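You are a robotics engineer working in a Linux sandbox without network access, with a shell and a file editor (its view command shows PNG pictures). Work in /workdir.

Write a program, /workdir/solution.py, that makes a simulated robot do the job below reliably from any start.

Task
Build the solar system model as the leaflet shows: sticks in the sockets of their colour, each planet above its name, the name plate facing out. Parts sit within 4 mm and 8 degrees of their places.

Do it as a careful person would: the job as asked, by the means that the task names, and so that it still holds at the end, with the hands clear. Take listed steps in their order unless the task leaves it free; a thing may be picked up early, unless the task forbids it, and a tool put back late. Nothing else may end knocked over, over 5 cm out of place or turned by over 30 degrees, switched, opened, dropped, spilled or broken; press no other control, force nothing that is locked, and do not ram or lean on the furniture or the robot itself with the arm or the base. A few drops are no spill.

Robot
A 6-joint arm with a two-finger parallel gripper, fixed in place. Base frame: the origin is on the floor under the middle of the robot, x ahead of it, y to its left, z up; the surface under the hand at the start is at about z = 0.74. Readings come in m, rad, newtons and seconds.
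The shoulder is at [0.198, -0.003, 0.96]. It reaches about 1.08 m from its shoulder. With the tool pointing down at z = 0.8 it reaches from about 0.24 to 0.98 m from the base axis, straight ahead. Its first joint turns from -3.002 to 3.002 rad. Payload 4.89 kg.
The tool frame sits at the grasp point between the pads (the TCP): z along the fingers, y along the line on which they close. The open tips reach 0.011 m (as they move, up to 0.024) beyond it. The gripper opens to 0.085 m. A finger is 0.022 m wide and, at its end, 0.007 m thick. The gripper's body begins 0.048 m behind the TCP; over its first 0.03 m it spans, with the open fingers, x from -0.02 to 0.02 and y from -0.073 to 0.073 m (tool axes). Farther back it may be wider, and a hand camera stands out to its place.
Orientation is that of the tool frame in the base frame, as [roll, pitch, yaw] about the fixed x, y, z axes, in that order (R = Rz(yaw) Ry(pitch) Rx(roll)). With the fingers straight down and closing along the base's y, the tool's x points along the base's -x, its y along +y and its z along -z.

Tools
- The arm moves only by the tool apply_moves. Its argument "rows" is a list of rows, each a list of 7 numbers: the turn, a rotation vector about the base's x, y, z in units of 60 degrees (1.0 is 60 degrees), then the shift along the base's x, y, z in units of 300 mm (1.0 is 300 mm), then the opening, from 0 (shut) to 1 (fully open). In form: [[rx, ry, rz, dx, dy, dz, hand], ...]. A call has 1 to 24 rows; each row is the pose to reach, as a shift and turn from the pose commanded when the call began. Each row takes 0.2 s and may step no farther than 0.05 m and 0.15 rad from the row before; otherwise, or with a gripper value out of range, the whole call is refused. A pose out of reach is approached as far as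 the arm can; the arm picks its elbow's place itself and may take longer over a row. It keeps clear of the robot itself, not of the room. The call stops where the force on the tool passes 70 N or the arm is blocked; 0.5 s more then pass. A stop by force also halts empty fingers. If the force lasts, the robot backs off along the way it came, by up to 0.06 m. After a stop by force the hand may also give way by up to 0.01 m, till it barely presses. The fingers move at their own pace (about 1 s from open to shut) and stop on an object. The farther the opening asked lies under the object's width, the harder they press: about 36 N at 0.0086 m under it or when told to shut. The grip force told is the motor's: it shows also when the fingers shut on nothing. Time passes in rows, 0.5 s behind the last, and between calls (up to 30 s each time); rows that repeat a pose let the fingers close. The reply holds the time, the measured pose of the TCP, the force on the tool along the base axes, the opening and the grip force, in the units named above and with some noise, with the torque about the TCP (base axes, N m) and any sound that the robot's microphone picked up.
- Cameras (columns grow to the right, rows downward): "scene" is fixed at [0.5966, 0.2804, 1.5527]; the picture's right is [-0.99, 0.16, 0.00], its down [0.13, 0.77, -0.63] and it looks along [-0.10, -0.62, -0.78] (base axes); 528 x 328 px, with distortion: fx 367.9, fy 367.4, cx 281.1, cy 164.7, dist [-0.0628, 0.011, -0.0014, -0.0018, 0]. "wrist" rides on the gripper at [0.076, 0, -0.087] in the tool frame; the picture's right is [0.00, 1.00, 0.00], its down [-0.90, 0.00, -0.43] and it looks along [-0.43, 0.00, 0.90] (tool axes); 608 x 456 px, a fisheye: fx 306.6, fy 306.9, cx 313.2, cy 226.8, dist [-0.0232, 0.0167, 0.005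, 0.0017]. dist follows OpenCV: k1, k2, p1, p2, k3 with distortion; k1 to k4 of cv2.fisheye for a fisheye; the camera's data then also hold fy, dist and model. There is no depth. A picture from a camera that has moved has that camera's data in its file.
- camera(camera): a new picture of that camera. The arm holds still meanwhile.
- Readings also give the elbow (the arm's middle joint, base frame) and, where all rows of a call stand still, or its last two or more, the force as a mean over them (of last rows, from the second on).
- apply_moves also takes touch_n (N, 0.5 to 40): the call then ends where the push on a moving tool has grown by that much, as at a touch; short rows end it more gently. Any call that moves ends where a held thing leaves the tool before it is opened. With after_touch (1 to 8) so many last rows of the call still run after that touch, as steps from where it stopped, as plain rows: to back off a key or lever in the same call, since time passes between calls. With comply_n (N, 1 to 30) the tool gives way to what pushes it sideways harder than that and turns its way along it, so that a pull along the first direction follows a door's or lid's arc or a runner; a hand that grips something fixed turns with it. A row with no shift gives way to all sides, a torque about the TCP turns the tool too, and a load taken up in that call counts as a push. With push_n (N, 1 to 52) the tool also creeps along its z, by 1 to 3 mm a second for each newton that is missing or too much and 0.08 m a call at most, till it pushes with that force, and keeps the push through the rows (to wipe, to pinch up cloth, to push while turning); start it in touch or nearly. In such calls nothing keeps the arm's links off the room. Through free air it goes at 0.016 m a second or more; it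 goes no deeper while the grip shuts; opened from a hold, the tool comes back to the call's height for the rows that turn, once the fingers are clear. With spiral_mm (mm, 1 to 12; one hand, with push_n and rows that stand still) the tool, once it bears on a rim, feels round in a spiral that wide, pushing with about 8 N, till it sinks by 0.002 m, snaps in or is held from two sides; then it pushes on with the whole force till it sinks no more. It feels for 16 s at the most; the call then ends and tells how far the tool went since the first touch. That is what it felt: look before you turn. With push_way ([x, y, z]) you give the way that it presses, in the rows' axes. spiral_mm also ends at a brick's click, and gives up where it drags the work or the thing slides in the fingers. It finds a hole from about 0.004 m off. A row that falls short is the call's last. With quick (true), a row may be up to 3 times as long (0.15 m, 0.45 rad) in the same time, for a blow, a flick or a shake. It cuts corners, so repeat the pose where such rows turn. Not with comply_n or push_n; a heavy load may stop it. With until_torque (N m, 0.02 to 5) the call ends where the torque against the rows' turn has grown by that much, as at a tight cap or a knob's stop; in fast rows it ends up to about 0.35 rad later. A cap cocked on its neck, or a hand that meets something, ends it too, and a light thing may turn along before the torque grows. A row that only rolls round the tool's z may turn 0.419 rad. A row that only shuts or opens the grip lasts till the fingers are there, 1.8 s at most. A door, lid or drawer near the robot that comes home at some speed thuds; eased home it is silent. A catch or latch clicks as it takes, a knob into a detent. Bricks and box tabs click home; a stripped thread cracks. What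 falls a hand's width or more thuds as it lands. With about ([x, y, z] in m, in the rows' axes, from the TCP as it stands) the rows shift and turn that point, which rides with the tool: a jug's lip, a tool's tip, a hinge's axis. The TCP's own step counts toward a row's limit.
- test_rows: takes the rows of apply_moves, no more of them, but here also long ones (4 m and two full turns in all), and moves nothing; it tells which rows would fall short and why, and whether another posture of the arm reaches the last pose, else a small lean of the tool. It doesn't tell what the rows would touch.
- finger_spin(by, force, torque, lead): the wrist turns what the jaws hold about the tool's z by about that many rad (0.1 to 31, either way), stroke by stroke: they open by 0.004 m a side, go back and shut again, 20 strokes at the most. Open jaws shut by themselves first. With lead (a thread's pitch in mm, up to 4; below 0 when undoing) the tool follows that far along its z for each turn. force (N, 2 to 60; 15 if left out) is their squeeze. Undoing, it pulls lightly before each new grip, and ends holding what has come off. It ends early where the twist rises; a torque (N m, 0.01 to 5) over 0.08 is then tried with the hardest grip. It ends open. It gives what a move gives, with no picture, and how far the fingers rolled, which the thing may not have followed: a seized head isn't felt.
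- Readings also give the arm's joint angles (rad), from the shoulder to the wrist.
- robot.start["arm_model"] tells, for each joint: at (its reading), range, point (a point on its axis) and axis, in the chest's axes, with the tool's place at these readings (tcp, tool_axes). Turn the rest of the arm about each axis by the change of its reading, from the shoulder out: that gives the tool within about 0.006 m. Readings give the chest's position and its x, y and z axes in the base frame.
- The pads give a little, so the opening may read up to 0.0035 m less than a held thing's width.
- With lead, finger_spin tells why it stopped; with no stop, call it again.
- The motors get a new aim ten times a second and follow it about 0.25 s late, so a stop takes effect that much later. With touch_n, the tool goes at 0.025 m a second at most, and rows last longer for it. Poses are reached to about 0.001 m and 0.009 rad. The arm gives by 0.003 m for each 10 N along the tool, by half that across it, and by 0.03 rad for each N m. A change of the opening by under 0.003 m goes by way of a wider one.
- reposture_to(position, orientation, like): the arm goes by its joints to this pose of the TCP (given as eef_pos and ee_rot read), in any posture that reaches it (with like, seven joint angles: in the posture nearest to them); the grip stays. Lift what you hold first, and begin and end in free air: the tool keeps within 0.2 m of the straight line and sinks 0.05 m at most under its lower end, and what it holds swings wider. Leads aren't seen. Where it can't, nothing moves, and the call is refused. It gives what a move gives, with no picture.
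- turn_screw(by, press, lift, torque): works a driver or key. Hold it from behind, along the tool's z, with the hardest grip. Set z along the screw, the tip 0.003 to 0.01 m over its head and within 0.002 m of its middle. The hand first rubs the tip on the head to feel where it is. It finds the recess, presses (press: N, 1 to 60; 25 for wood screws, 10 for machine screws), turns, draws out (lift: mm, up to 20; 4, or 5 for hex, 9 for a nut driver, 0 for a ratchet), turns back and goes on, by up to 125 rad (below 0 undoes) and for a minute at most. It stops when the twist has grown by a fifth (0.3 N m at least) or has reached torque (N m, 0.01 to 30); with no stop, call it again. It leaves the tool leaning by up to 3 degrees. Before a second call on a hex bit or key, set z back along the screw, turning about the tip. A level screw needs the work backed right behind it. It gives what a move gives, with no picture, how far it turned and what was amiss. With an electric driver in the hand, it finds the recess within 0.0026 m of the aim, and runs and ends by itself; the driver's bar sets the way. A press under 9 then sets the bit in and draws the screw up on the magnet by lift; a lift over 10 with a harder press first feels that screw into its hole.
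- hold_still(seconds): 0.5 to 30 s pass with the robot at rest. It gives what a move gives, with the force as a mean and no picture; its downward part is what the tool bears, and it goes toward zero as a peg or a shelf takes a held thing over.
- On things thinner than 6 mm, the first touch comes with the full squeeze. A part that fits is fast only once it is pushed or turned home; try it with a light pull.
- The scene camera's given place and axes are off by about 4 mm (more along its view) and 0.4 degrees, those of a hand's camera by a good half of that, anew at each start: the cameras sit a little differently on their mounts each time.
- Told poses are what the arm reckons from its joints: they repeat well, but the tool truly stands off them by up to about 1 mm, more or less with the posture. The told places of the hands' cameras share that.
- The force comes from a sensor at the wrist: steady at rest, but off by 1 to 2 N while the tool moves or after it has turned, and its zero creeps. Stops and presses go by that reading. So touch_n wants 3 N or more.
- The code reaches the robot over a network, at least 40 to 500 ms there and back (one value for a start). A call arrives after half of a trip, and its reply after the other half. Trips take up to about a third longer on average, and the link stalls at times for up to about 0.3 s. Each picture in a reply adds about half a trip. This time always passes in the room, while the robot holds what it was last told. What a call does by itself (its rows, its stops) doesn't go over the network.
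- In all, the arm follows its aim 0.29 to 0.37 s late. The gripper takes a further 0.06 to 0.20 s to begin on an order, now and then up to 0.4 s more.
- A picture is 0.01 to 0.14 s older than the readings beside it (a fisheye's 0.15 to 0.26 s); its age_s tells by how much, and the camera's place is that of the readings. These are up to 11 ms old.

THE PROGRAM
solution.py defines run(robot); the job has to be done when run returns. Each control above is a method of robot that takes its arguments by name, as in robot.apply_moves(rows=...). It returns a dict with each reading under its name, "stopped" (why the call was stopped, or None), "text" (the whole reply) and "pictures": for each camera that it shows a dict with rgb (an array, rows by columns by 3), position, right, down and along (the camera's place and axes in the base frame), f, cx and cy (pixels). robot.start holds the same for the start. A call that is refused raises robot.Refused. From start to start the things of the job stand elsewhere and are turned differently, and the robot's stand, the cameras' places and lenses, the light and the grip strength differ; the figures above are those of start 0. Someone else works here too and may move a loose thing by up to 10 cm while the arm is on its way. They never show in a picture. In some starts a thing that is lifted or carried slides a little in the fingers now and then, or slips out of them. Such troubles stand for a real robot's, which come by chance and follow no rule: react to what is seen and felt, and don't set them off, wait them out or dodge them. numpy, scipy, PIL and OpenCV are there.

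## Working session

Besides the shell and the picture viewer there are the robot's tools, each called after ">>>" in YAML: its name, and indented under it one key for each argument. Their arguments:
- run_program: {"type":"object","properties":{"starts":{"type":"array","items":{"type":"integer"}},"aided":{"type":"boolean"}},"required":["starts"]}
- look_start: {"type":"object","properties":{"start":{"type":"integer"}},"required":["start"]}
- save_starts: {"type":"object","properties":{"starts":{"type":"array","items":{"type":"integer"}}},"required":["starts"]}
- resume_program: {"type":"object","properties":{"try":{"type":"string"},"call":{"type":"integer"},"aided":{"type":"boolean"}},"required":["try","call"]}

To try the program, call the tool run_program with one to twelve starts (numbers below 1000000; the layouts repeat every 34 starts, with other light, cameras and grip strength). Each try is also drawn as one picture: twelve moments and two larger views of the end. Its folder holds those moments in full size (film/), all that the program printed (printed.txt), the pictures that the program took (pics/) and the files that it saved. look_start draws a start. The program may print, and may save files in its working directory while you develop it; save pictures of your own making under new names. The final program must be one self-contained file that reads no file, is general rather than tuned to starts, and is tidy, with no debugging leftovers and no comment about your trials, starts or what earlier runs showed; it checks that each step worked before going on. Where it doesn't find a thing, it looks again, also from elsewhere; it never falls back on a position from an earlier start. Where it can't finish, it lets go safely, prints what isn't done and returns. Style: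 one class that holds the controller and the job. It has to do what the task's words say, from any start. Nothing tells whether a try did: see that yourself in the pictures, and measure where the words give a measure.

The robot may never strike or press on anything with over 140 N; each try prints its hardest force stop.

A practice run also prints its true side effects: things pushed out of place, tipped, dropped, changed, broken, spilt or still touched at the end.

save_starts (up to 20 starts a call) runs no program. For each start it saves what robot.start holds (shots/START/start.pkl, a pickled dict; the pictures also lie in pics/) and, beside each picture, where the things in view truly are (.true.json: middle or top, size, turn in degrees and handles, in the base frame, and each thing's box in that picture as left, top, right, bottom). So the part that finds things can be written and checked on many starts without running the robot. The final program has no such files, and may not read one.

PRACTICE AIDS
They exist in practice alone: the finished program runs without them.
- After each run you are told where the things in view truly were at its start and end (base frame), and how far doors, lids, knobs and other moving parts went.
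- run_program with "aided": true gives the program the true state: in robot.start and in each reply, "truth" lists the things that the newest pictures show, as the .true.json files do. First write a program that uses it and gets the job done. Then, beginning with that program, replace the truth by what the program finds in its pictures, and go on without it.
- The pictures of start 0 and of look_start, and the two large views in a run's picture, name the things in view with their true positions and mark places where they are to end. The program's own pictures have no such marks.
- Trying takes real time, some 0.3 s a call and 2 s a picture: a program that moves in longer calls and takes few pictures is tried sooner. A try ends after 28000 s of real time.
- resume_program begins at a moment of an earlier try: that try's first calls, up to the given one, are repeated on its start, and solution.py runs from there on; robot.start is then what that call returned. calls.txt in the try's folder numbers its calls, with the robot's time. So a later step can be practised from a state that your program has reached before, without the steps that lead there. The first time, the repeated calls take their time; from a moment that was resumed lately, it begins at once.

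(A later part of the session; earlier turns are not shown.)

View /workdir/v/scenes1.png

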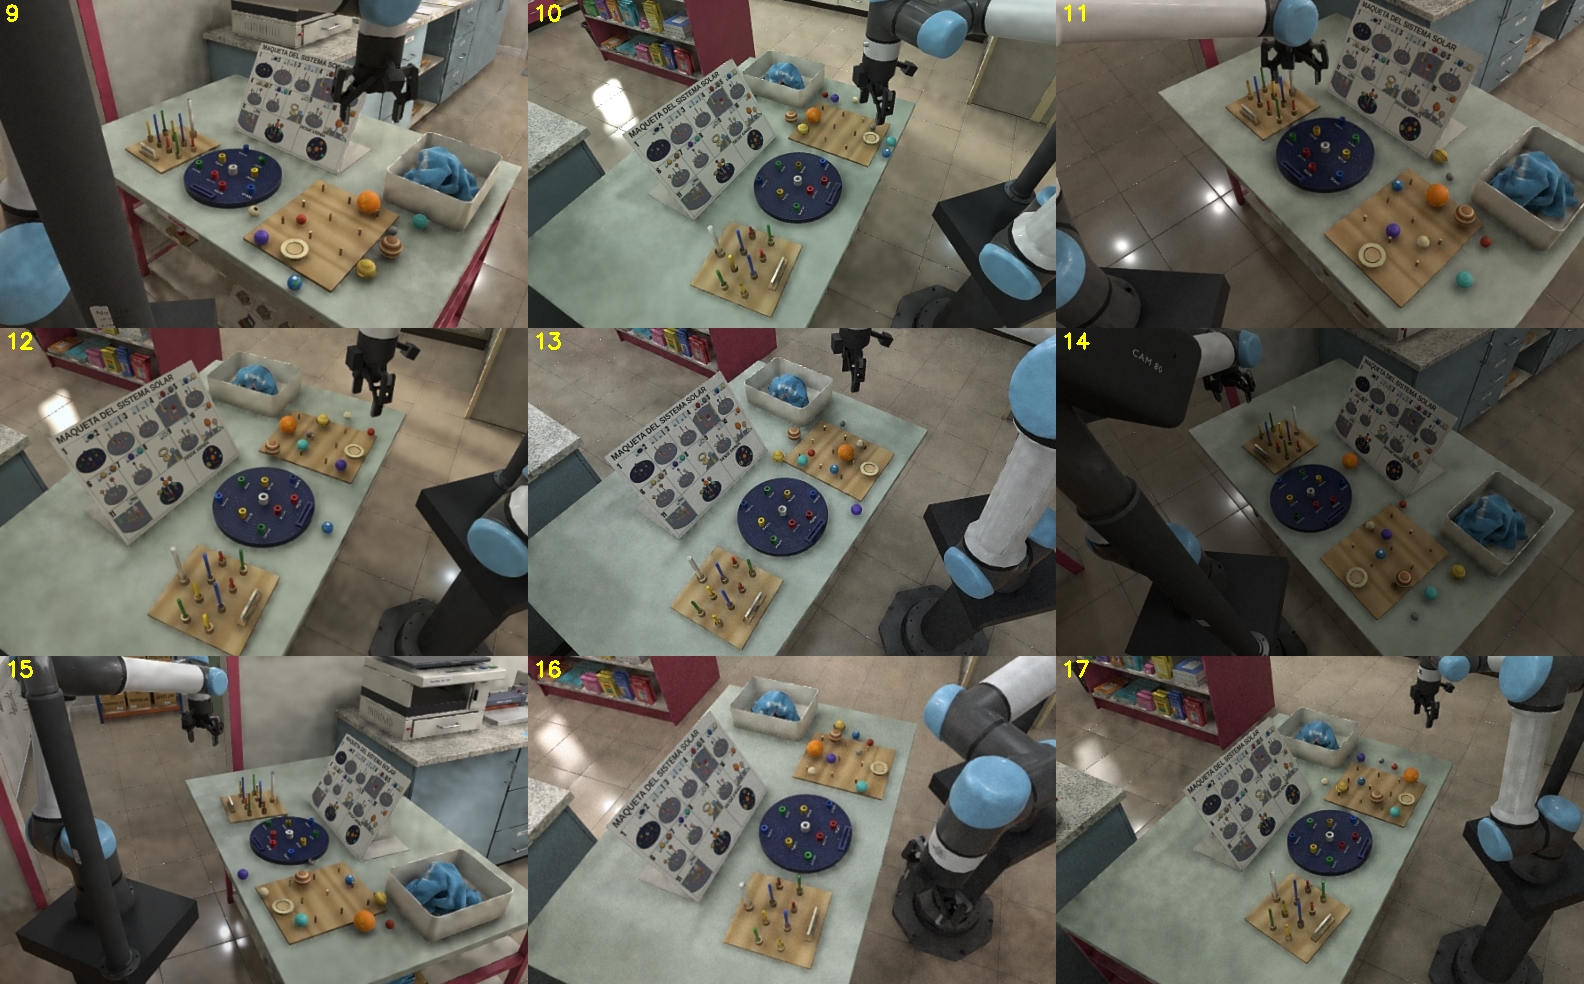

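View /workdir/v/scenes2.png

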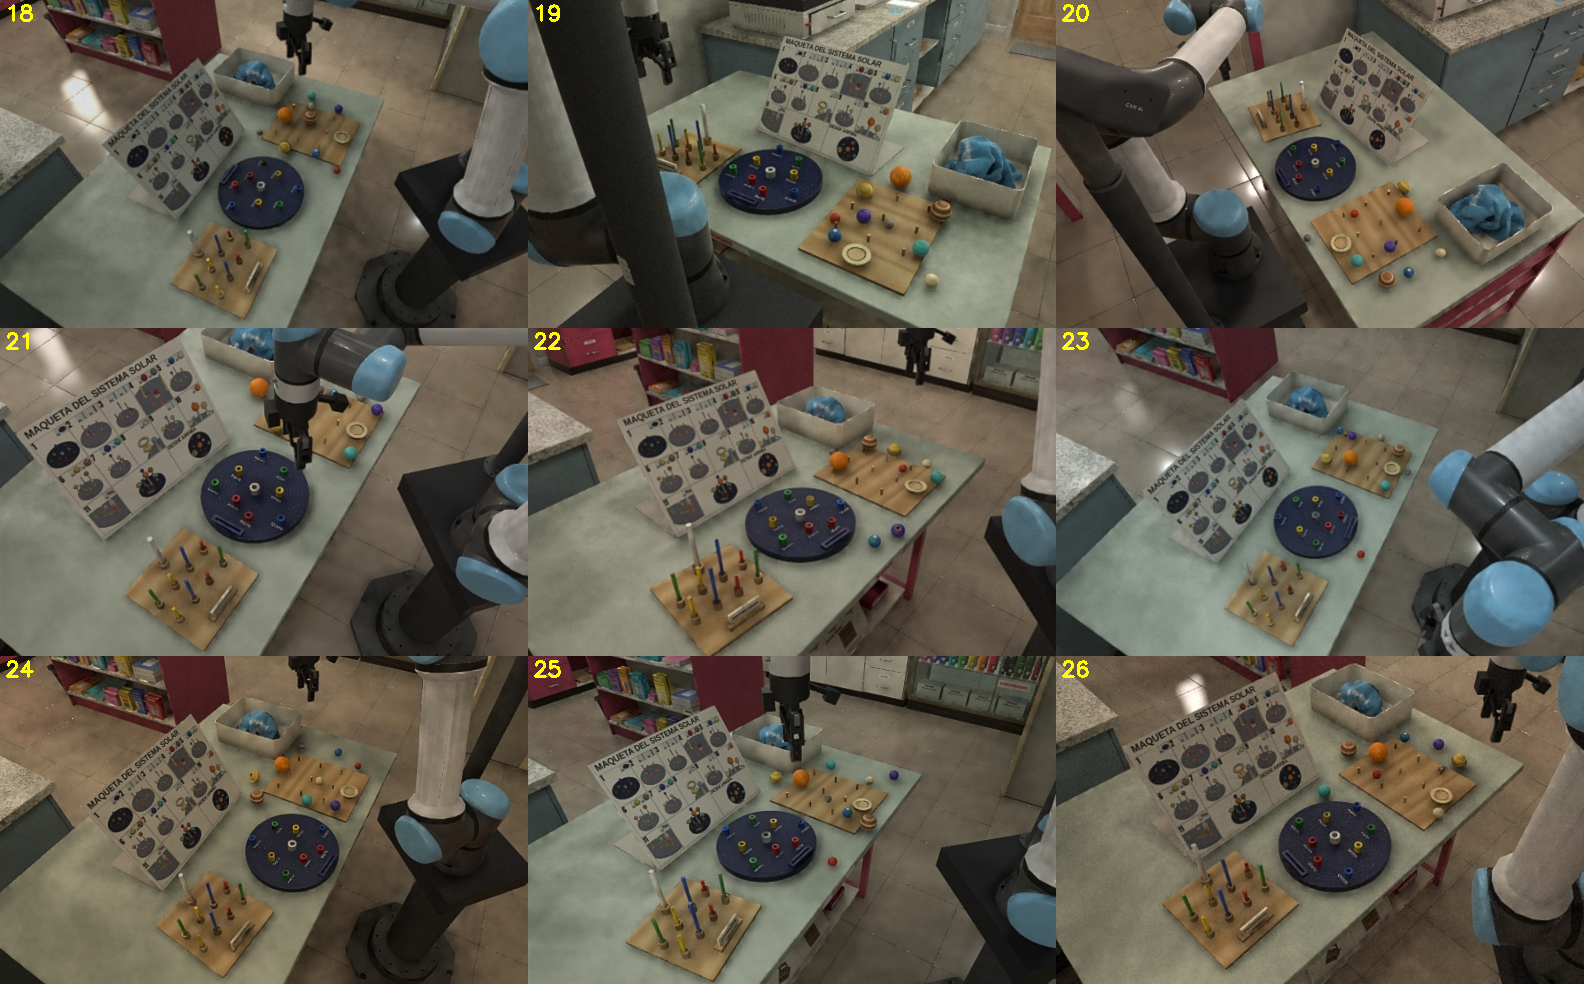

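View /workdir/v/scenes3.png

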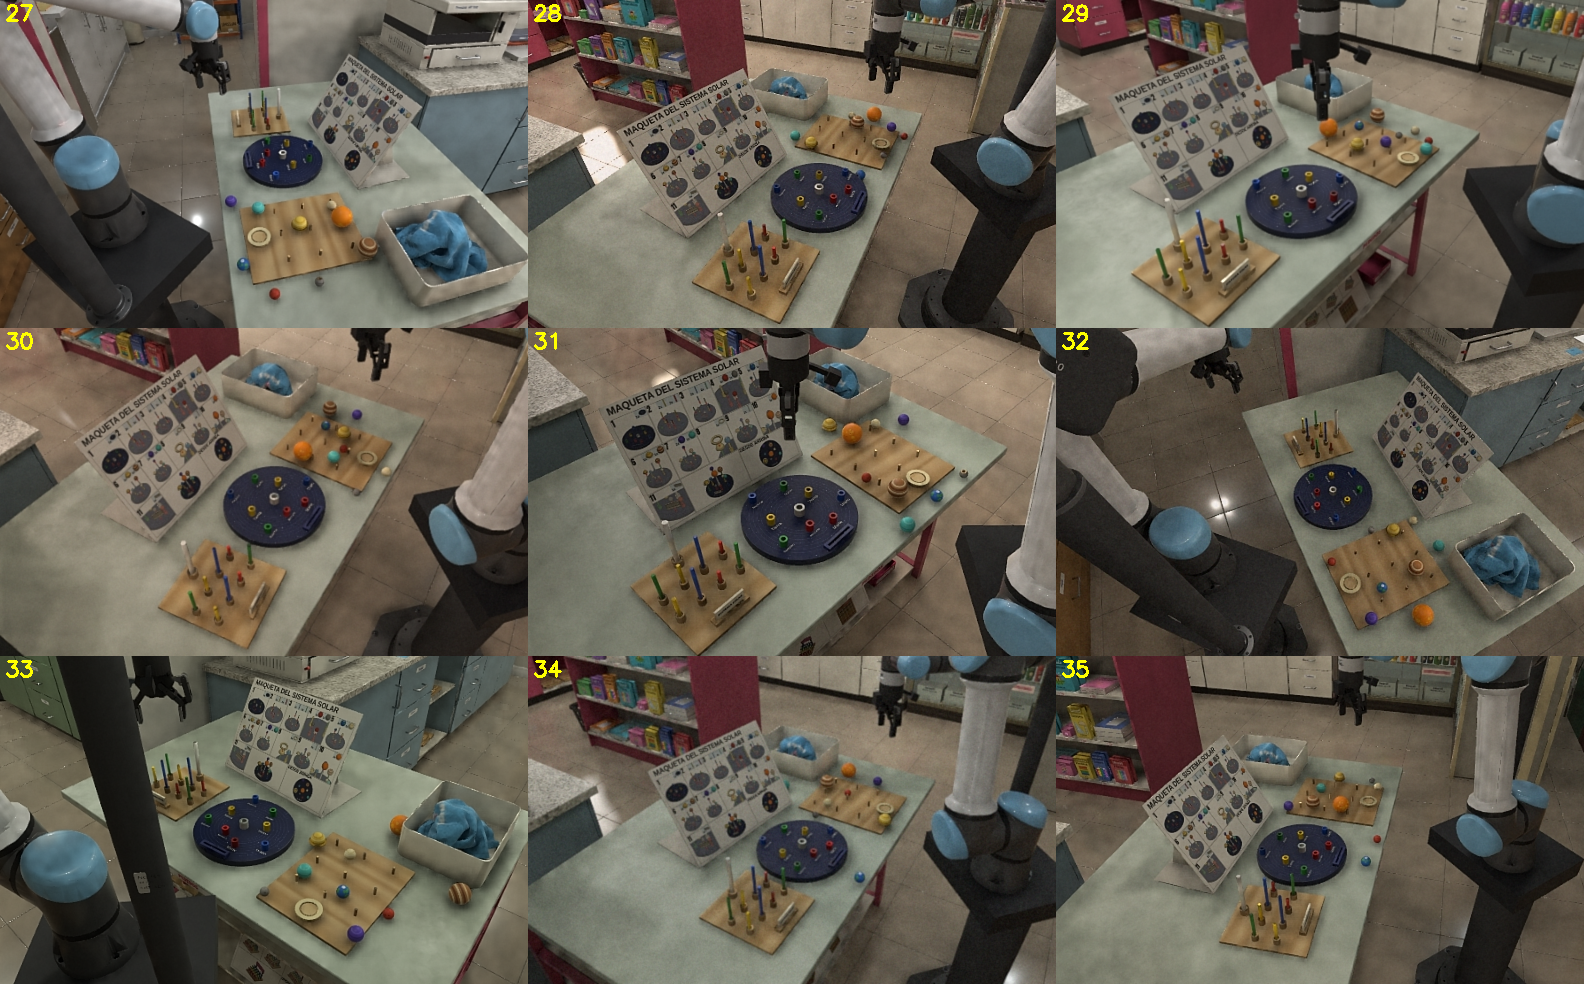

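```bash
cd /workdir; python3 -c "
import json, numpy as np
for s in range(34):
    T=json.load(open(f'shots/{s}/pics/000_scene.true.json'))['things']+json.load(open(f'shots/{s}/pics/000_wrist.true.json'))['things']
    D={}
    for t in T:
        if 'planet' in t['name']: D[t['name']]=t
    out=[(k.split()[0],t['tilt'],t['foot_top_z'],t['centre']) for k,t in D.items() if t['tilt']>2]
    print(s,len(D),out, set(k for t in T for k in t)-{'name','centre','size','yaw','tilt','foot_top_z','box'})
"

```

```text
0 8 [] set()
1 8 [('yellow', 4, [0.738, 0.779], [0.208, -0.675, 0.759])] set()
2 8 [('yellow', 41, [0.738, 0.796], [0.615, -0.317, 0.767])] set()
3 8 [] set()
4 8 [('red', 152, [0.734, 0.769], [0.42, -0.336, 0.751]), ('yellow', 43, [0.729, 0.79], [0.477, -0.421, 0.759])] set()
5 8 [('grey', 153, [0.735, 0.765], [0.503, -0.303, 0.75])] set()
6 8 [('brown', 101, [0.734, 0.808], [0.341, -0.65, 0.771])] set()
7 8 [] set()
8 8 [('grey', 153, [0.735, 0.765], [0.417, -0.487, 0.75]), ('yellow', 130, [0.724, 0.793], [0.533, -0.716, 0.758])] set()
9 8 [('cream', 151, [0.733, 0.773], [0.454, -0.293, 0.753])] set()
10 8 [('cream', 78, [0.732, 0.776], [0.166, -0.779, 0.754]), ('red', 152, [0.734, 0.769], [0.267, -0.851, 0.751])] set()
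11 8 [('yellow', 117, [0.723, 0.795], [0.547, -0.706, 0.759])] set()
12 8 [] set()
13 8 [] set()
14 8 [] set()
15 8 [('grey', 167, [0.737, 0.762], [0.5, -0.42, 0.75]), ('yellow', 44, [0.738, 0.796], [0.397, -0.659, 0.767])] set()
16 8 [] set()
17 8 [('red', 168, [0.737, 0.766], [0.24, -0.597, 0.751])] set()
18 8 [('yellow', 45, [0.725, 0.794], [0.451, -0.466, 0.76])] set()
19 8 [('yellow', 32, [0.736, 0.798], [0.532, -0.121, 0.767])] set()
20 8 [('yellow', 45, [0.726, 0.794], [0.614, -0.023, 0.76])] set()
21 8 [] set()
22 8 [] set()
23 8 [] set()
24 8 [('grey', 167, [0.737, 0.762], [0.268, -0.633, 0.75]), ('blue', 131, [0.731, 0.777], [0.154, -0.55, 0.754]), ('yellow', 130, [0.722, 0.794], [0.485, -0.508, 0.758])] set()
25 8 [] set()
26 8 [('teal', 70, [0.732, 0.783], [0.514, -0.5, 0.757])] set()
27 8 [('grey', 153, [0.735, 0.765], [0.213, -0.493, 0.75])] set()
28 8 [('blue', 98, [0.731, 0.777], [0.413, -0.219, 0.754])] set()
29 8 [] set()
30 8 [] set()
31 8 [('grey', 167, [0.737, 0.762], [0.092, -0.437, 0.75])] set()
32 8 [] set()
33 8 [('brown', 108, [0.728, 0.798], [0.141, -0.747, 0.763])] set()
```

```bash
cd /workdir; cat > devlib.py <<'EOF'
import numpy as np, cv2, pickle, os
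from scipy.spatial.transform import Rotation as Rot, Slerp
CAM_P=np.array([0.076,0,-0.087]); CAM_ALONG=np.array([-0.43,0,0.903])
def rz(a): return Rot.from_euler('z',a).as_matrix()
def down(az,pitch=0.0):
    """tool down, -x of the tool (camera's heading) along azimuth az; pitch leans fingers toward az"""
    f=np.array([np.cos(az),np.sin(az),0]); d=np.array([0,0,-1.0])
    z=d*np.cos(pitch)+f*np.sin(pitch); x=-f*np.cos(pitch)+d*np.sin(pitch)
    return np.column_stack([x,np.cross(z,x),z])
class Dev:
    def __init__(s,robot):
        s.r=robot; s.last=robot.start; s.p,s.R=s.meas(); s.g=min(1,s.last['finger_gap']/0.085); s.n=0
    def meas(s):
        return np.array(s.last['eef_pos']),Rot.from_euler('xyz',s.last['ee_rot']).as_matrix()
    def go(s,p=None,R=None,g=None,step=0.04,astep=0.12,hold=0,**kw):
        p=s.p if p is None else np.array(p,float); R=s.R if R is None else R
        if g is not None: s.g=g
        rv=Rot.from_matrix(R@s.R.T).as_rotvec(); d=p-s.p
        n=int(max(1,np.ceil(np.linalg.norm(d)/step),np.ceil(np.linalg.norm(rv)/astep)))
        ts=list(np.arange(1,n+1)/n)+[1.0]*hold; t0=0
        while ts:
            ch,ts=ts[:24],ts[24:]
            rows=[list(map(float,np.r_[rv*(t-t0)/np.radians(60),d*(t-t0)/0.3,s.g])) for t in ch]
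            s.last=s.r.apply_moves(rows=rows,**kw); t0=ch[-1]
            if s.last['stopped']:
                print('STOP',s.last['stopped']); s.p,s.R=s.meas(); return False
        s.p,s.R=p,R
        return True
    def look(s,target,az,pitch,dist,name=None):
        R=down(az,pitch); cam=np.array(target)-dist*R@CAM_ALONG
        s.go(cam-R@CAM_P,R,hold=1)
        return s.pic(name)
    def pic(s,name=None,cam='wrist'):
        r=s.r.camera(camera=cam); s.n+=1
        if name: pickle.dump(r,open(name+'.pkl','wb'))
        return r
EOF
cat > solution.py <<'EOF'
import sys,os; sys.path.insert(0,'/workdir')
from devlib import *
def run(robot):
    print(os.getcwd(), [m for m in dir(robot) if not m.startswith('_')])
    d=Dev(robot)
    B=np.array([0.521,-0.292,0.74]); ex=np.array([-.7071,-.7071,0]); ey=np.array([.7071,-.7071,0]); Z=np.array([0,0,1.])
    az=np.radians(-45)
    d.go(d.p+[0,0,0.05])
    print(d.last['text']); print({k:v for k,v in d.last.items() if k not in('text','pictures')}, d.last.get('pictures',{}).keys())
    d.look(B+0.25*ey+0.15*Z,az,np.radians(35),0.36,'leaf_all')
    for i,(u,h,v) in enumerate([(-0.13,0.21,0.28),(0,0.21,0.28),(0.13,0.21,0.28),(0.13,0.1,0.23),(0,0.1,0.23),(-0.13,0.1,0.23)]):
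        d.look(B+u*ex+v*ey+h*Z,az,np.radians(25),0.21,f'leaf{i}')
        print(d.meas()[0],d.last['wrist_force'])
    d.look(B+0.02*Z,az,np.radians(-25),0.26,'base')
    r=d.pic(); print(r['text'], r.keys())
EOF
```

```text
(no output)
```

>>> run_program:
  starts: [0]
  aided: true

```text
start 0: the program ran to its end; ended at 21 s after 18 calls; force stops 0; side effects: none; picture: runs/004_start0/film.png
truly, at the start (base frame, m): starry model base middle [0.521, -0.292, 0.759], turned -135.0 degrees; red stick middle [0.648, -0.093, 0.773], turned -135.0 degrees; grey planet middle [0.435, -0.45, 0.75], turned 75.0 degrees; yellow stick middle [0.723, -0.097, 0.783], turned -135.0 degrees; cream planet middle [0.38, -0.492, 0.761], turned 137.0 degrees; yellow stick middle [0.719, -0.023, 0.783], turned -135.0 degrees; blue planet middle [0.402, -0.129, 0.754], turned 167.0 degrees; red stick middle [0.651, -0.167, 0.773], turned -135.0 degrees; red planet middle [0.293, -0.535, 0.759], turned 148.0 degrees; green stick middle [0.758, -0.062, 0.793], turned -135.0 degrees; brown planet middle [0.348, -0.605, 0.771], turned -74.0 degrees; planet ring middle [0.206, -0.412, 0.758], turned -135.0 degrees; green stick middle [0.613, -0.128, 0.793], turned -135.0 degrees; yellow planet middle [0.236, -0.345, 0.766], turned -144.0 degrees; blue stick middle [0.684, -0.058, 0.803], turned -135.0 degrees; teal planet middle [0.493, -0.647, 0.757], turned -60.0 degrees
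truly, at the end (base frame, m): starry model base middle [0.521, -0.292, 0.759], turned -135.0 degrees; red stick middle [0.648, -0.093, 0.773], turned -135.0 degrees; grey planet middle [0.435, -0.45, 0.75], turned 75.0 degrees; yellow stick middle [0.723, -0.097, 0.783], turned -135.0 degrees; cream planet middle [0.38, -0.492, 0.761], turned 137.0 degrees; yellow stick middle [0.719, -0.023, 0.783], turned -135.0 degrees; blue planet middle [0.402, -0.129, 0.754], turned 167.0 degrees; red stick middle [0.651, -0.167, 0.773], turned -135.0 degrees; red planet middle [0.293, -0.535, 0.759], turned 148.0 degrees; green stick middle [0.758, -0.062, 0.793], turned -135.0 degrees; brown planet middle [0.348, -0.605, 0.771], turned -74.0 degrees; planet ring middle [0.206, -0.412, 0.758], turned -135.0 degrees; green stick middle [0.613, -0.128, 0.793], turned -135.0 degrees; yellow planet middle [0.236, -0.345, 0.766], turned -144.0 degrees; blue stick middle [0.684, -0.058, 0.803], turned -135.0 degrees; blue stick middle [0.687, -0.132, 0.803], turned -135.0 degrees
ame': 'red stick', 'centre': [0.648, -0.093, 0.773], 'size': [0.008, 0.008, 0.05], 'yaw': -135.0, 'tilt': 0, 'foot_top_z': [0.748, 0.798]}, {'name': 'grey planet', 'centre': [0.435, -0.45, 0.75], 'size': [0.022, 0.021, 0.02], 'yaw': 75.0, 'tilt': 0, 'foot_top_z': [0.74, 0.76]}, {'name': 'yellow stick', 'centre': [0.723, -0.097, 0.783], 'size': [0.008, 0.008, 0.07], 'yaw': -135.0, 'tilt': 0, 'foot_top_z': [0.748, 0.818]}, {'name': 'cream planet', 'centre': [0.38, -0.492, 0.761], 'size': [0.028, 0.028, 0.026], 'yaw': 137.0, 'tilt': 0, 'foot_top_z': [0.748, 0.774]}, {'name': 'yellow stick', 'centre': [0.719, -0.023, 0.783], 'size': [0.008, 0.008, 0.07], 'yaw': -135.0, 'tilt': 0, 'foot_top_z': [0.748, 0.818]},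 {'name': 'blue planet', 'centre': [0.402, -0.129, 0.754], 'size': [0.03, 0.03, 0.028], 'yaw': 167.0, 'tilt': 0, 'foot_top_z': [0.74, 0.768]}, {'name': 'red stick', 'centre': [0.651, -0.167, 0.773], 'size': [0.008, 0.008, 0.05], 'yaw': -135.0, 'tilt': 0, 'foot_top_z': [0.748, 0.798]}, {'name': 'red planet', 'centre': [0.293, -0.535, 0.759], 'size': [0.025, 0.025, 0.023], 'yaw': 148.0, 'tilt': 0, 'foot_top_z': [0.748, 0.771]}, {'name': 'green stick', 'centre': [0.758, -0.062, 0.793], 'size': [0.008, 0.008, 0.09], 'yaw': -135.0, 'tilt': 0, 'foot_top_z': [0.748, 0.838]}, {'name': 'brown planet', 'centre': [0.348, -0.605, 0.771], 'size': [0.048, 0.048, 0.047], 'yaw': -74.0, 'tilt': 0, 'foot_top_z': [0.748, 0.795]}, {'name': 'planet ring', 'centre': [0.206, -0.412, 0.758], 'size': [0.059, 0.059, 0.005], 'yaw': -135.0, 'tilt': 0, 'foot_top_z': [0.756, 0.761]}, {'name': 'green stick', 'centre': [0.613, -0.128, 0.793], 'size': [0.008, 0.008, 0.09], 'yaw': -135.0, 'tilt': 0, 'foot_top_z': [0.748, 0.838]}, {'name': 'yellow planet', 'centre': [0.236, -0.345, 0.766], 'size': [0.045, 0.045, 0.037], 'yaw': -144.0, 'tilt': 0, 'foot_top_z': [0.748, 0.785]}, {'name': 'blue stick', 'centre': [0.684, -0.058, 0.803], 'size': [0.008, 0.008, 0.11], 'yaw': -135.0, 'tilt': 0, 'foot_top_z': [0.748, 0.858]}, {'name': 'teal planet', 'centre': [0.493, -0.647, 0.757], 'size': [0.034, 0.034, 0.034], 'yaw': -60.0, 'tilt': 0, 'foot_top_z': [0.74, 0.774]}]} dict_keys([])
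[ 0.771  -0.358   1.0361] [1.0, 0.9, 0.0]
[ 0.679  -0.4498  1.037 ] [1.6, 1.2, -0.2]
[ 0.587  -0.5422  1.0368] [1.6, 1.7, -0.2]
[ 0.5521 -0.5061  0.9271] [0.5, 1.3, -0.3]
[ 0.6438 -0.4148  0.9268] [0.5, 0.6, 0.3]
[ 0.7352 -0.3228  0.9265] [0.2, 1.3, 0.2]
taken dict_keys(['stopped', 'text', 'taken', 'truth', 'pictures'])
```

```bash
cd /workdir; ls -R runs/004_start0; head -c 1500 runs/004_start0/printed.txt; cat runs/004_start0/calls.txt | cut -c1-200 | head -8; python3 -c "
import pickle,cv2,numpy as np
L=lambda n: pickle.load(open('runs/004_start0/'+n+'.pkl','rb'))['pictures']['wrist']['rgb'][...,::-1]
cv2.imwrite('v/a.png',cv2.resize(L('leaf_all'),None,fx=2.3,fy=2.3,interpolation=cv2.INTER_CUBIC))
"
```

```text
runs/004_start0:
base.pkl
calls.txt
film
film.png
leaf0.pkl
leaf1.pkl
leaf2.pkl
leaf3.pkl
leaf4.pkl
leaf5.pkl
leaf_all.pkl
pics
printed.txt
solution.py

runs/004_start0/film:
00_0s.png
01_0s.png
02_7s.png
03_7s.png
04_7s.png
05_13s.png
06_13s.png
07_20s.png
08_20s.png
09_20s.png
10_21s.png
11_21s.png

runs/004_start0/pics:
000_scene.json
000_scene.png
000_wrist.json
000_wrist.png
003_wrist.json
003_wrist.png
006_wrist.json
006_wrist.png
008_wrist.json
008_wrist.png
010_wrist.json
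010_wrist.png
013_wrist.json
013_wrist.png
015_wrist.json
015_wrist.png
017_wrist.json
017_wrist.png
020_wrist.json
020_wrist.png
021_wrist.json
021_wrist.png
/workdir/runs/004_start0 ['Refused', 'start']
clock: 1.2
eef_pos: [0.1835, -0.5179, 1.0709]
ee_rot: [-3.14, -0.002, 3.141]
wrist_force: [0.2, 0.3, -0.6]
moment: [-0.02, 0.03, 0.01]
finger_gap: 0.0851
gripper_force: 0.1
joint angles: [-1.59, 0.07, 0.0, 1.684, 1.756, 1.573, -1.59]
elbow: [0.066, -0.03, 1.3843]
joints allow a turn about the tool's z of: [4.538, -1.396]
chest position: [0.0001, -0.0, 0.9599]
chest axes: [[1.0, 0.0, 0.0], [0.0, 1.0, 0.0], [0.0, 0.0, 1.0]]
{'stopped': None, 'clock': 1.2, 'eef_pos': [0.1835, -0.5179, 1.0709], 'ee_rot': [-3.14, -0.002, 3.141], 'wrist_force': [0.2, 0.3, -0.6], 'moment': [-0.02, 0.03, 0.01], 'finger_gap': 0.0851, 'gripper_force': 0.1, 'joint angles': [-1.59, 0.07, 0.0, 1.684, 1.756, 1.573, -1.59], 'elbow': [0.066, -0.03, 1.3843], "joints allow a turn about the tool's z of": [4.538, -1.396], 'chest position': [0.0001, -0.0, 0.9599], 'chest axes': [[1.0, 0.0, 0.0], [0.0, 1.0, 0.0], [0.0, 0.0, 1.0]], 'truth': [{'name': 'starry model base', 'centre': [0.521, -0.292, 0.759], 'size': [0.27, 0.27, 0.038], 'yaw': -135.0, 'tilt': 0, 'foot_top_z': [0.74, 0.778]}, {'name': 'red stick', 'centre': [0.648, -0.093, 0.773], 'size': [0.008, 0.008, 0.05], 'yaw': -135.0, 'tilt': 0, 'foot_top_z': [0.748, 0.798]}, {'name': 'grey planet', 'centre': [0.435, -0.45, 0.75], 'size': [0.022, 0.021, 0.02], 'yaw': 75.0, 'tilt': 0, 'foot_top_z': [0.74, 0.76]}, {'name': 'yellow stick', 'centre': [0.723, -0.097, 0.783], 'size': [0.008, 0.008, 0.07], 'yaw': -135.0, 'ti1 1.2 s apply_moves
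2 4.4 s apply_moves
3 4.6 s camera
4 7.0 s apply_moves
5 7.1 s camera
6 9.1 s apply_moves
7 9.2 s camera
8 11.1 s apply_moves
```

View /workdir/v/a.png

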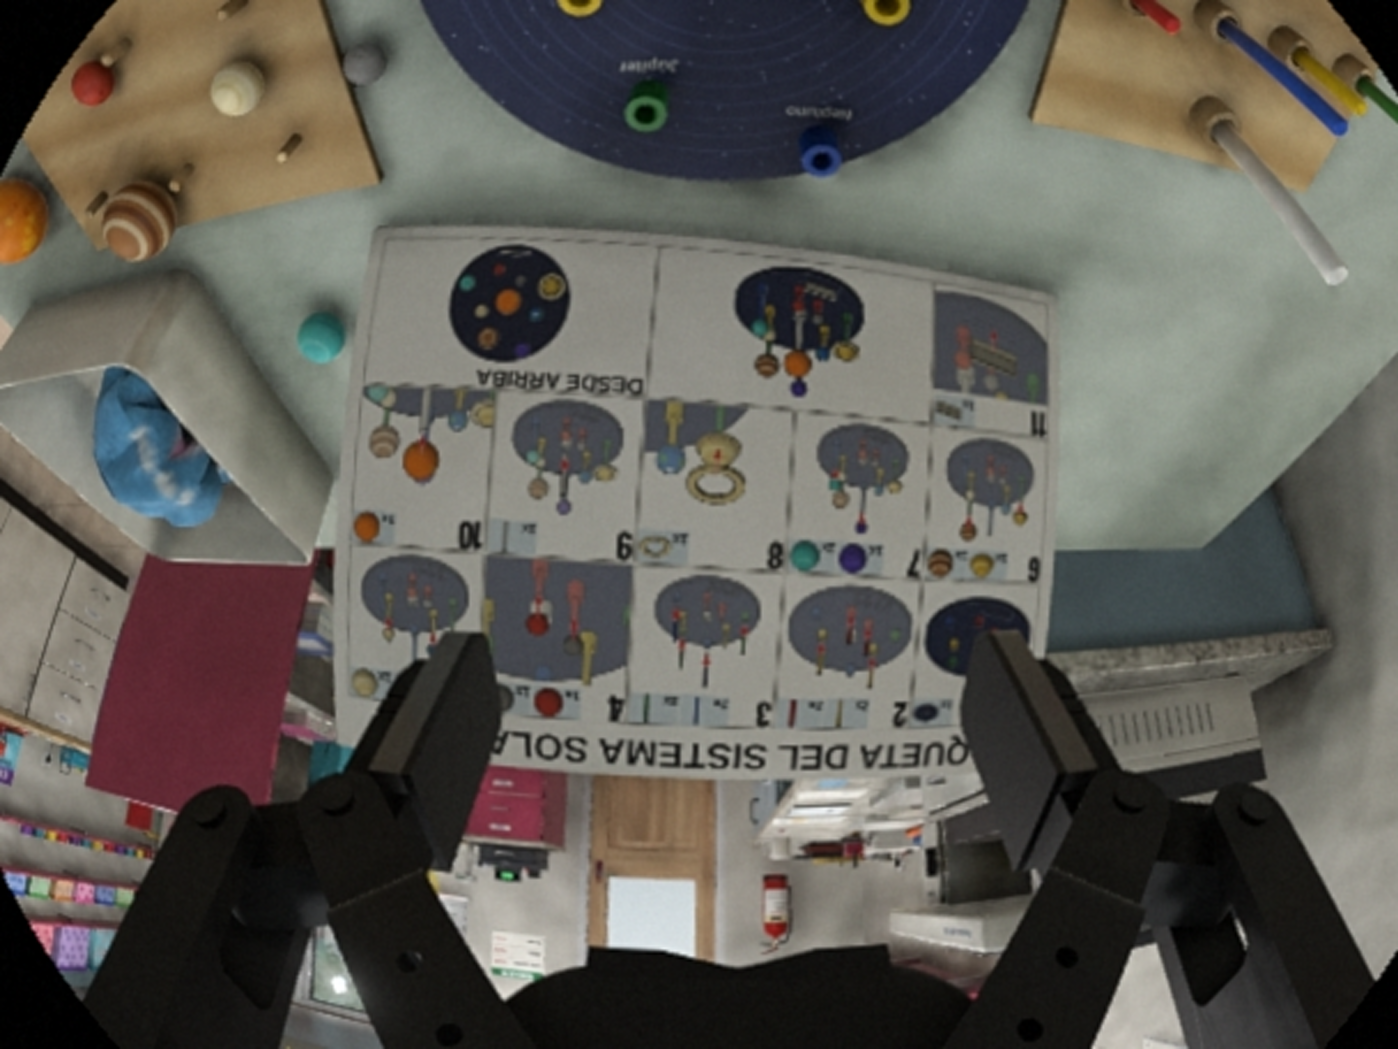

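```bash
cd /workdir; python3 -c "
import pickle,cv2,numpy as np
L=lambda n: pickle.load(open('runs/004_start0/'+n+'.pkl','rb'))['pictures']['wrist']['rgb'][::-1,::-1,::-1]
c=lambda n: cv2.resize(L(n)[130:456,60:540],None,fx=1.65,fy=1.65,interpolation=cv2.INTER_CUBIC)
cv2.imwrite('v/a.png',np.vstack([np.hstack([c('leaf0'),c('leaf2')]),np.hstack([c('leaf5'),c('leaf3')])]))
cv2.imwrite('v/b.png',cv2.resize(L('base')[60:440,100:500],None,fx=2.5,fy=2.5,interpolation=cv2.INTER_CUBIC))
"
```

```text
(no output)
```

View /workdir/v/a.png

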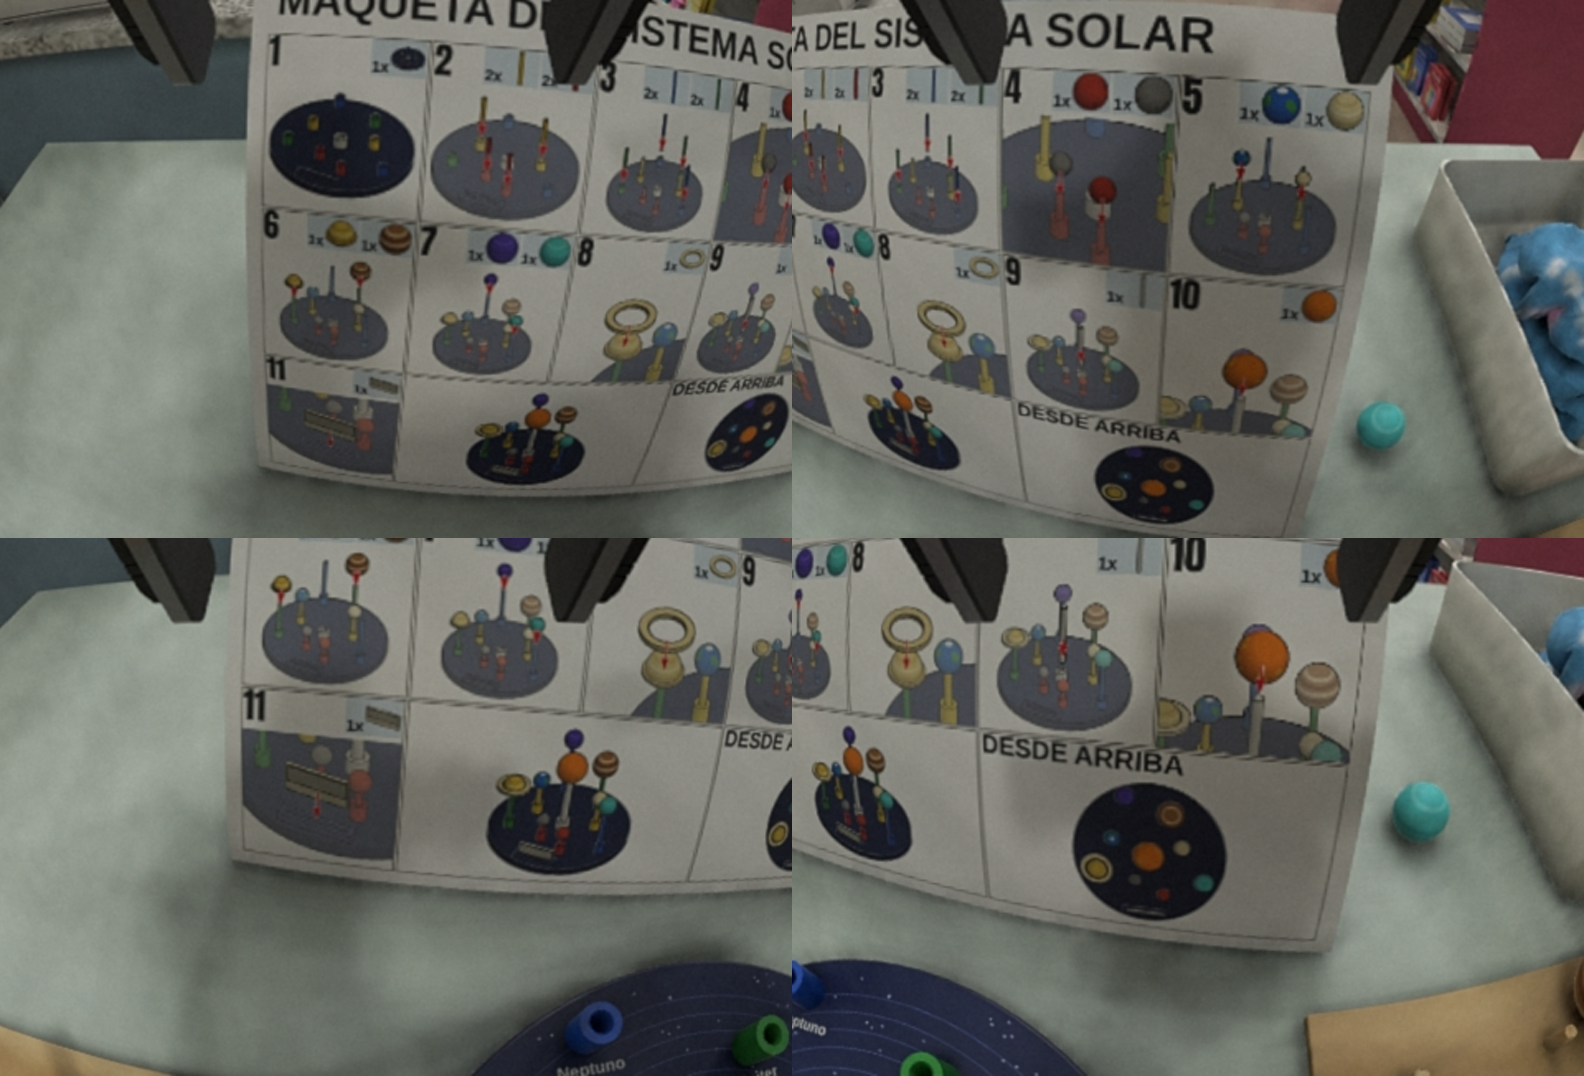

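View /workdir/v/b.png

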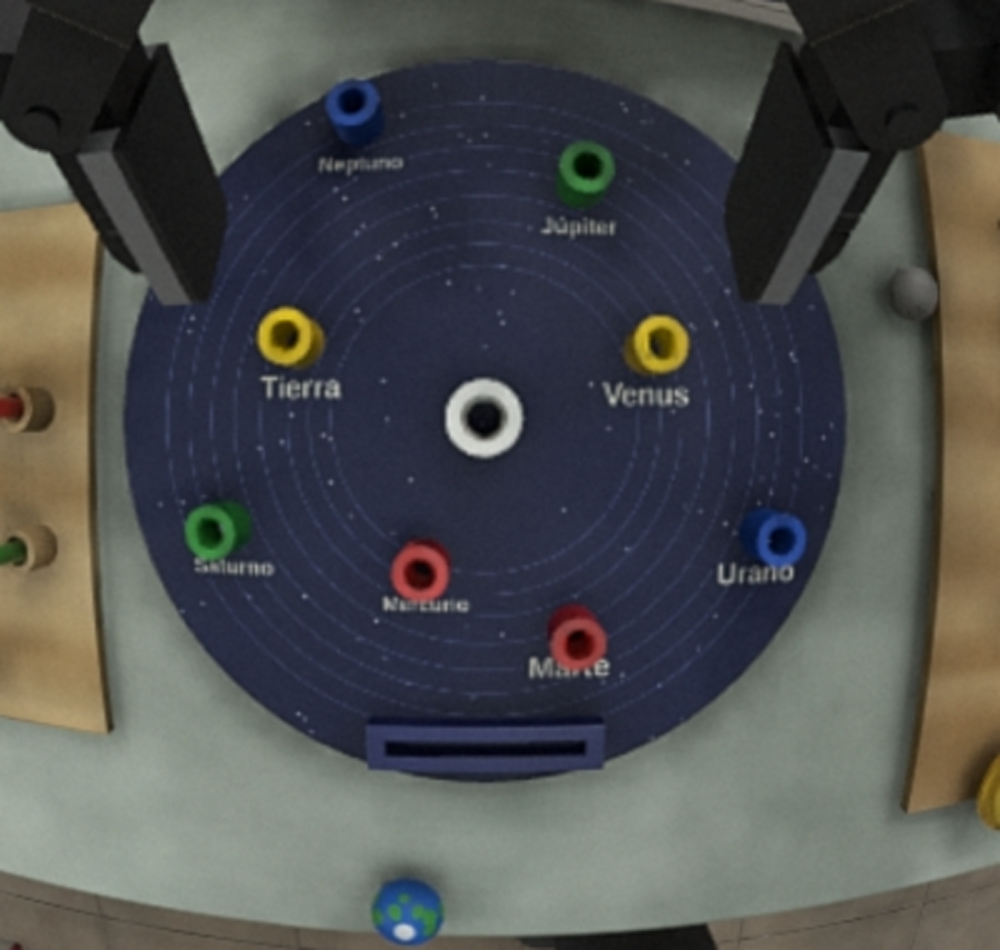

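```bash
cd /workdir; python3 -c "
import json
T=json.load(open('shots/24/pics/000_scene.true.json'))['things']
for t in T: print(t['name'],t['centre'],t['size'],t['yaw'],t['tilt'],t['foot_top_z'])
"
cat > solution.py <<'EOF'
import sys,os; sys.path.insert(0,'/workdir')
from devlib import *
def run(robot):
    d=Dev(robot); Z=np.array([0,0,1.])
    T={t['name']:t for t in robot.start['truth']}
    a=np.radians(T['red stick']['yaw']); ex=rz(a)[:,0]; ey=rz(a)[:,1]; az=a+np.pi/2
    S=np.mean([t['centre'] for t in robot.start['truth'] if 'stick' in t['name']],0); S[2]=0.75
    B=np.array(T['starry model base']['centre'])
    d.go([d.p[0],d.p[1],1.05])
    for n in ['yellow','blue','grey','brown','cream','red','teal']:
        c=np.array(T[n+' planet']['centre']); 
        d.go([d.p[0],d.p[1],0.95])
        d.look(c,np.arctan2(c[1],c[0]),np.radians(-15),0.15,'pl_'+n)
    c=np.array(T['planet ring']['centre'])
    d.look(c,np.arctan2(c[1],c[0]),np.radians(-15),0.17,'ring0')
    d.look(c+0.01*Z,az,np.radians(35),0.2,'ring1')
    d.go([d.p[0],d.p[1],1.0])
    d.look(c+0.09*ey+0.02*ex,az,np.radians(-25),0.33,'board')
    d.look(B,az,np.radians(-25),0.26,'base')
    d.look(S,az,np.radians(-25),0.3,'sticks0')
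    d.look(S+0.03*Z,az,np.radians(25),0.27,'sticks1')
    d.look(S-0.09*ey+0.02*Z,az,np.radians(30),0.18,'plate0')
    d.go([d.p[0],d.p[1],1.0])
    d.look(S-0.09*ey+0.02*Z,az,np.radians(-25),0.22,'plate1')
    d.look(S-0.09*ey+0.02*Z,az,np.radians(-60),0.22,'plate2')
    d.go([d.p[0],d.p[1],1.0])
EOF
```

```text
starry model base [0.46, -0.177, 0.759] [0.27, 0.27, 0.038] -141.0 0 [0.74, 0.778]
red stick [0.672, -0.023, 0.773] [0.008, 0.008, 0.05] -142.0 0 [0.748, 0.798]
grey planet [0.268, -0.633, 0.75] [0.022, 0.021, 0.02] -143.0 167 [0.737, 0.762]
yellow stick [0.745, -0.035, 0.783] [0.008, 0.008, 0.07] -142.0 0 [0.748, 0.818]
cream planet [0.281, -0.417, 0.761] [0.028, 0.028, 0.026] 71.0 0 [0.748, 0.774]
yellow stick [0.75, 0.039, 0.783] [0.008, 0.008, 0.07] -142.0 0 [0.748, 0.818]
blue planet [0.154, -0.55, 0.754] [0.03, 0.03, 0.028] -150.0 131 [0.731, 0.777]
red stick [0.667, -0.097, 0.773] [0.008, 0.008, 0.05] -142.0 0 [0.748, 0.798]
red planet [0.115, -0.46, 0.751] [0.025, 0.025, 0.023] -8.0 0 [0.74, 0.763]
green stick [0.784, -0.004, 0.793] [0.008, 0.008, 0.09] -142.0 0 [0.748, 0.838]
brown planet [0.505, -0.403, 0.763] [0.048, 0.048, 0.047] -146.0 0 [0.74, 0.787]
planet ring [0.206, -0.341, 0.758] [0.059, 0.059, 0.005] -135.0 0 [0.756, 0.761]
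green stick [0.633, -0.054, 0.793] [0.008, 0.008, 0.09] -142.0 0 [0.748, 0.838]
yellow planet [0.485, -0.508, 0.758] [0.045, 0.045, 0.037] -54.0 130 [0.722, 0.794]
blue stick [0.711, 0.008, 0.803] [0.008, 0.008, 0.11] -142.0 0 [0.748, 0.858]
teal planet [0.356, -0.341, 0.765] [0.034, 0.034, 0.034] 32.0 0 [0.748, 0.782]
```

>>> run_program:
  starts: [24]
  aided: true

```text
start 24: the program ran to its end; ended at 69 s after 43 calls; force stops 1, the hardest at 70 N; side effects: none; picture: runs/005_start24/film.png
truly, at the start (base frame, m): starry model base middle [0.46, -0.177, 0.759], turned -141.0 degrees; red stick middle [0.672, -0.023, 0.773], turned -142.0 degrees; grey planet middle [0.268, -0.633, 0.75], turned -143.0 degrees; yellow stick middle [0.745, -0.035, 0.783], turned -142.0 degrees; cream planet middle [0.281, -0.417, 0.761], turned 71.0 degrees; yellow stick middle [0.75, 0.039, 0.783], turned -142.0 degrees; blue planet middle [0.154, -0.55, 0.754], turned -150.0 degrees; red stick middle [0.667, -0.097, 0.773], turned -142.0 degrees; red planet middle [0.115, -0.46, 0.751], turned -8.0 degrees; green stick middle [0.784, -0.004, 0.793], turned -142.0 degrees; brown planet middle [0.505, -0.403, 0.763], turned -146.0 degrees; planet ring middle [0.206, -0.341, 0.758], turned -135.0 degrees; green stick middle [0.633, -0.054, 0.793], turned -142.0 degrees; yellow planet middle [0.485, -0.508, 0.758], turned -54.0 degrees; blue stick middle [0.711, 0.008, 0.803], turned -142.0 degrees; teal planet middle [0.356, -0.341, 0.765], turned 32.0 degrees
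truly, at the end (base frame, m): starry model base middle [0.46, -0.177, 0.759], turned -141.0 degrees; red stick middle [0.712, -0.07, 0.773], turned -128.0 degrees; yellow stick middle [0.783, -0.085, 0.783], turned -143.0 degrees; cream planet middle [0.281, -0.417, 0.761], turned 71.0 degrees; yellow stick middle [0.796, -0.014, 0.783], turned -141.0 degrees; blue planet middle [0.154, -0.55, 0.754], turned -150.0 degrees; red stick middle [0.703, -0.144, 0.773], turned -142.0 degrees; red planet middle [0.115, -0.46, 0.751], turned -8.0 degrees; green stick middle [0.824, -0.056, 0.793], turned -145.0 degrees; brown planet middle [0.505, -0.403, 0.763], turned -146.0 degrees; planet ring middle [0.206, -0.341, 0.758], turned -135.0 degrees; green stick middle [0.669, -0.095, 0.793], turned -145.0 degrees; yellow planet middle [0.485, -0.508, 0.758], turned -54.0 degrees; blue stick middle [0.758, -0.042, 0.803], turned -150.0 degrees; teal planet middle [0.356, -0.341, 0.765], turned 32.0 degrees; blue stick middle [0.743, -0.115, 0.803], turned -147.0 degrees
STOP stopped in row 7: the force on the tool passed its limit at 70 N (the readings are from after the stop); the commanded pose is now the measured one
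```

```bash
cd /workdir; cat > vw.py <<'EOF'
import pickle,cv2,numpy as np
def L(run,n): return pickle.load(open(f'runs/{run}/{n}.pkl','rb'))['pictures']['wrist']
def crop(p,w,h,s,c=None):
    im=p['rgb'][...,::-1]; c=c or (313,227)
    x0=int(np.clip(c[0]-w//2,0,608-w)); y0=int(np.clip(c[1]-h//2,0,456-h))
    return cv2.resize(im[y0:y0+h,x0:x0+w][::-1,::-1].copy(),None,fx=s,fy=s,interpolation=cv2.INTER_CUBIC)
def grid(ims,n,name='v/a.png'):
    ims=list(ims)
    while len(ims)%n: ims.append(ims[0]*0)
    cv2.imwrite(name,np.vstack([np.hstack(ims[i:i+n]) for i in range(0,len(ims),n)]))
EOF
python3 -c "
from vw import *
r='005_start24'
grid([crop(L(r,n),150,150,2.2) for n in ['pl_yellow','pl_blue','pl_grey','pl_brown','pl_cream','pl_red','pl_teal','ring0']],4)
grid([crop(L(r,n),440,340,1.2) for n in ['ring1','board','sticks0','sticks1','plate0','plate1']],3,'v/b.png')
"; grep -n -i stop runs/005_start24/calls.txt; tail -12 runs/005_start24/calls.txt
```

```text
32 53.2 s apply_moves
33 53.5 s camera
34 56.4 s apply_moves
35 56.7 s camera
36 58.4 s apply_moves
37 58.7 s camera
38 60.8 s apply_moves
39 63.6 s apply_moves
40 63.9 s camera
41 66.4 s apply_moves
42 66.7 s camera
43 68.8 s apply_moves
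```

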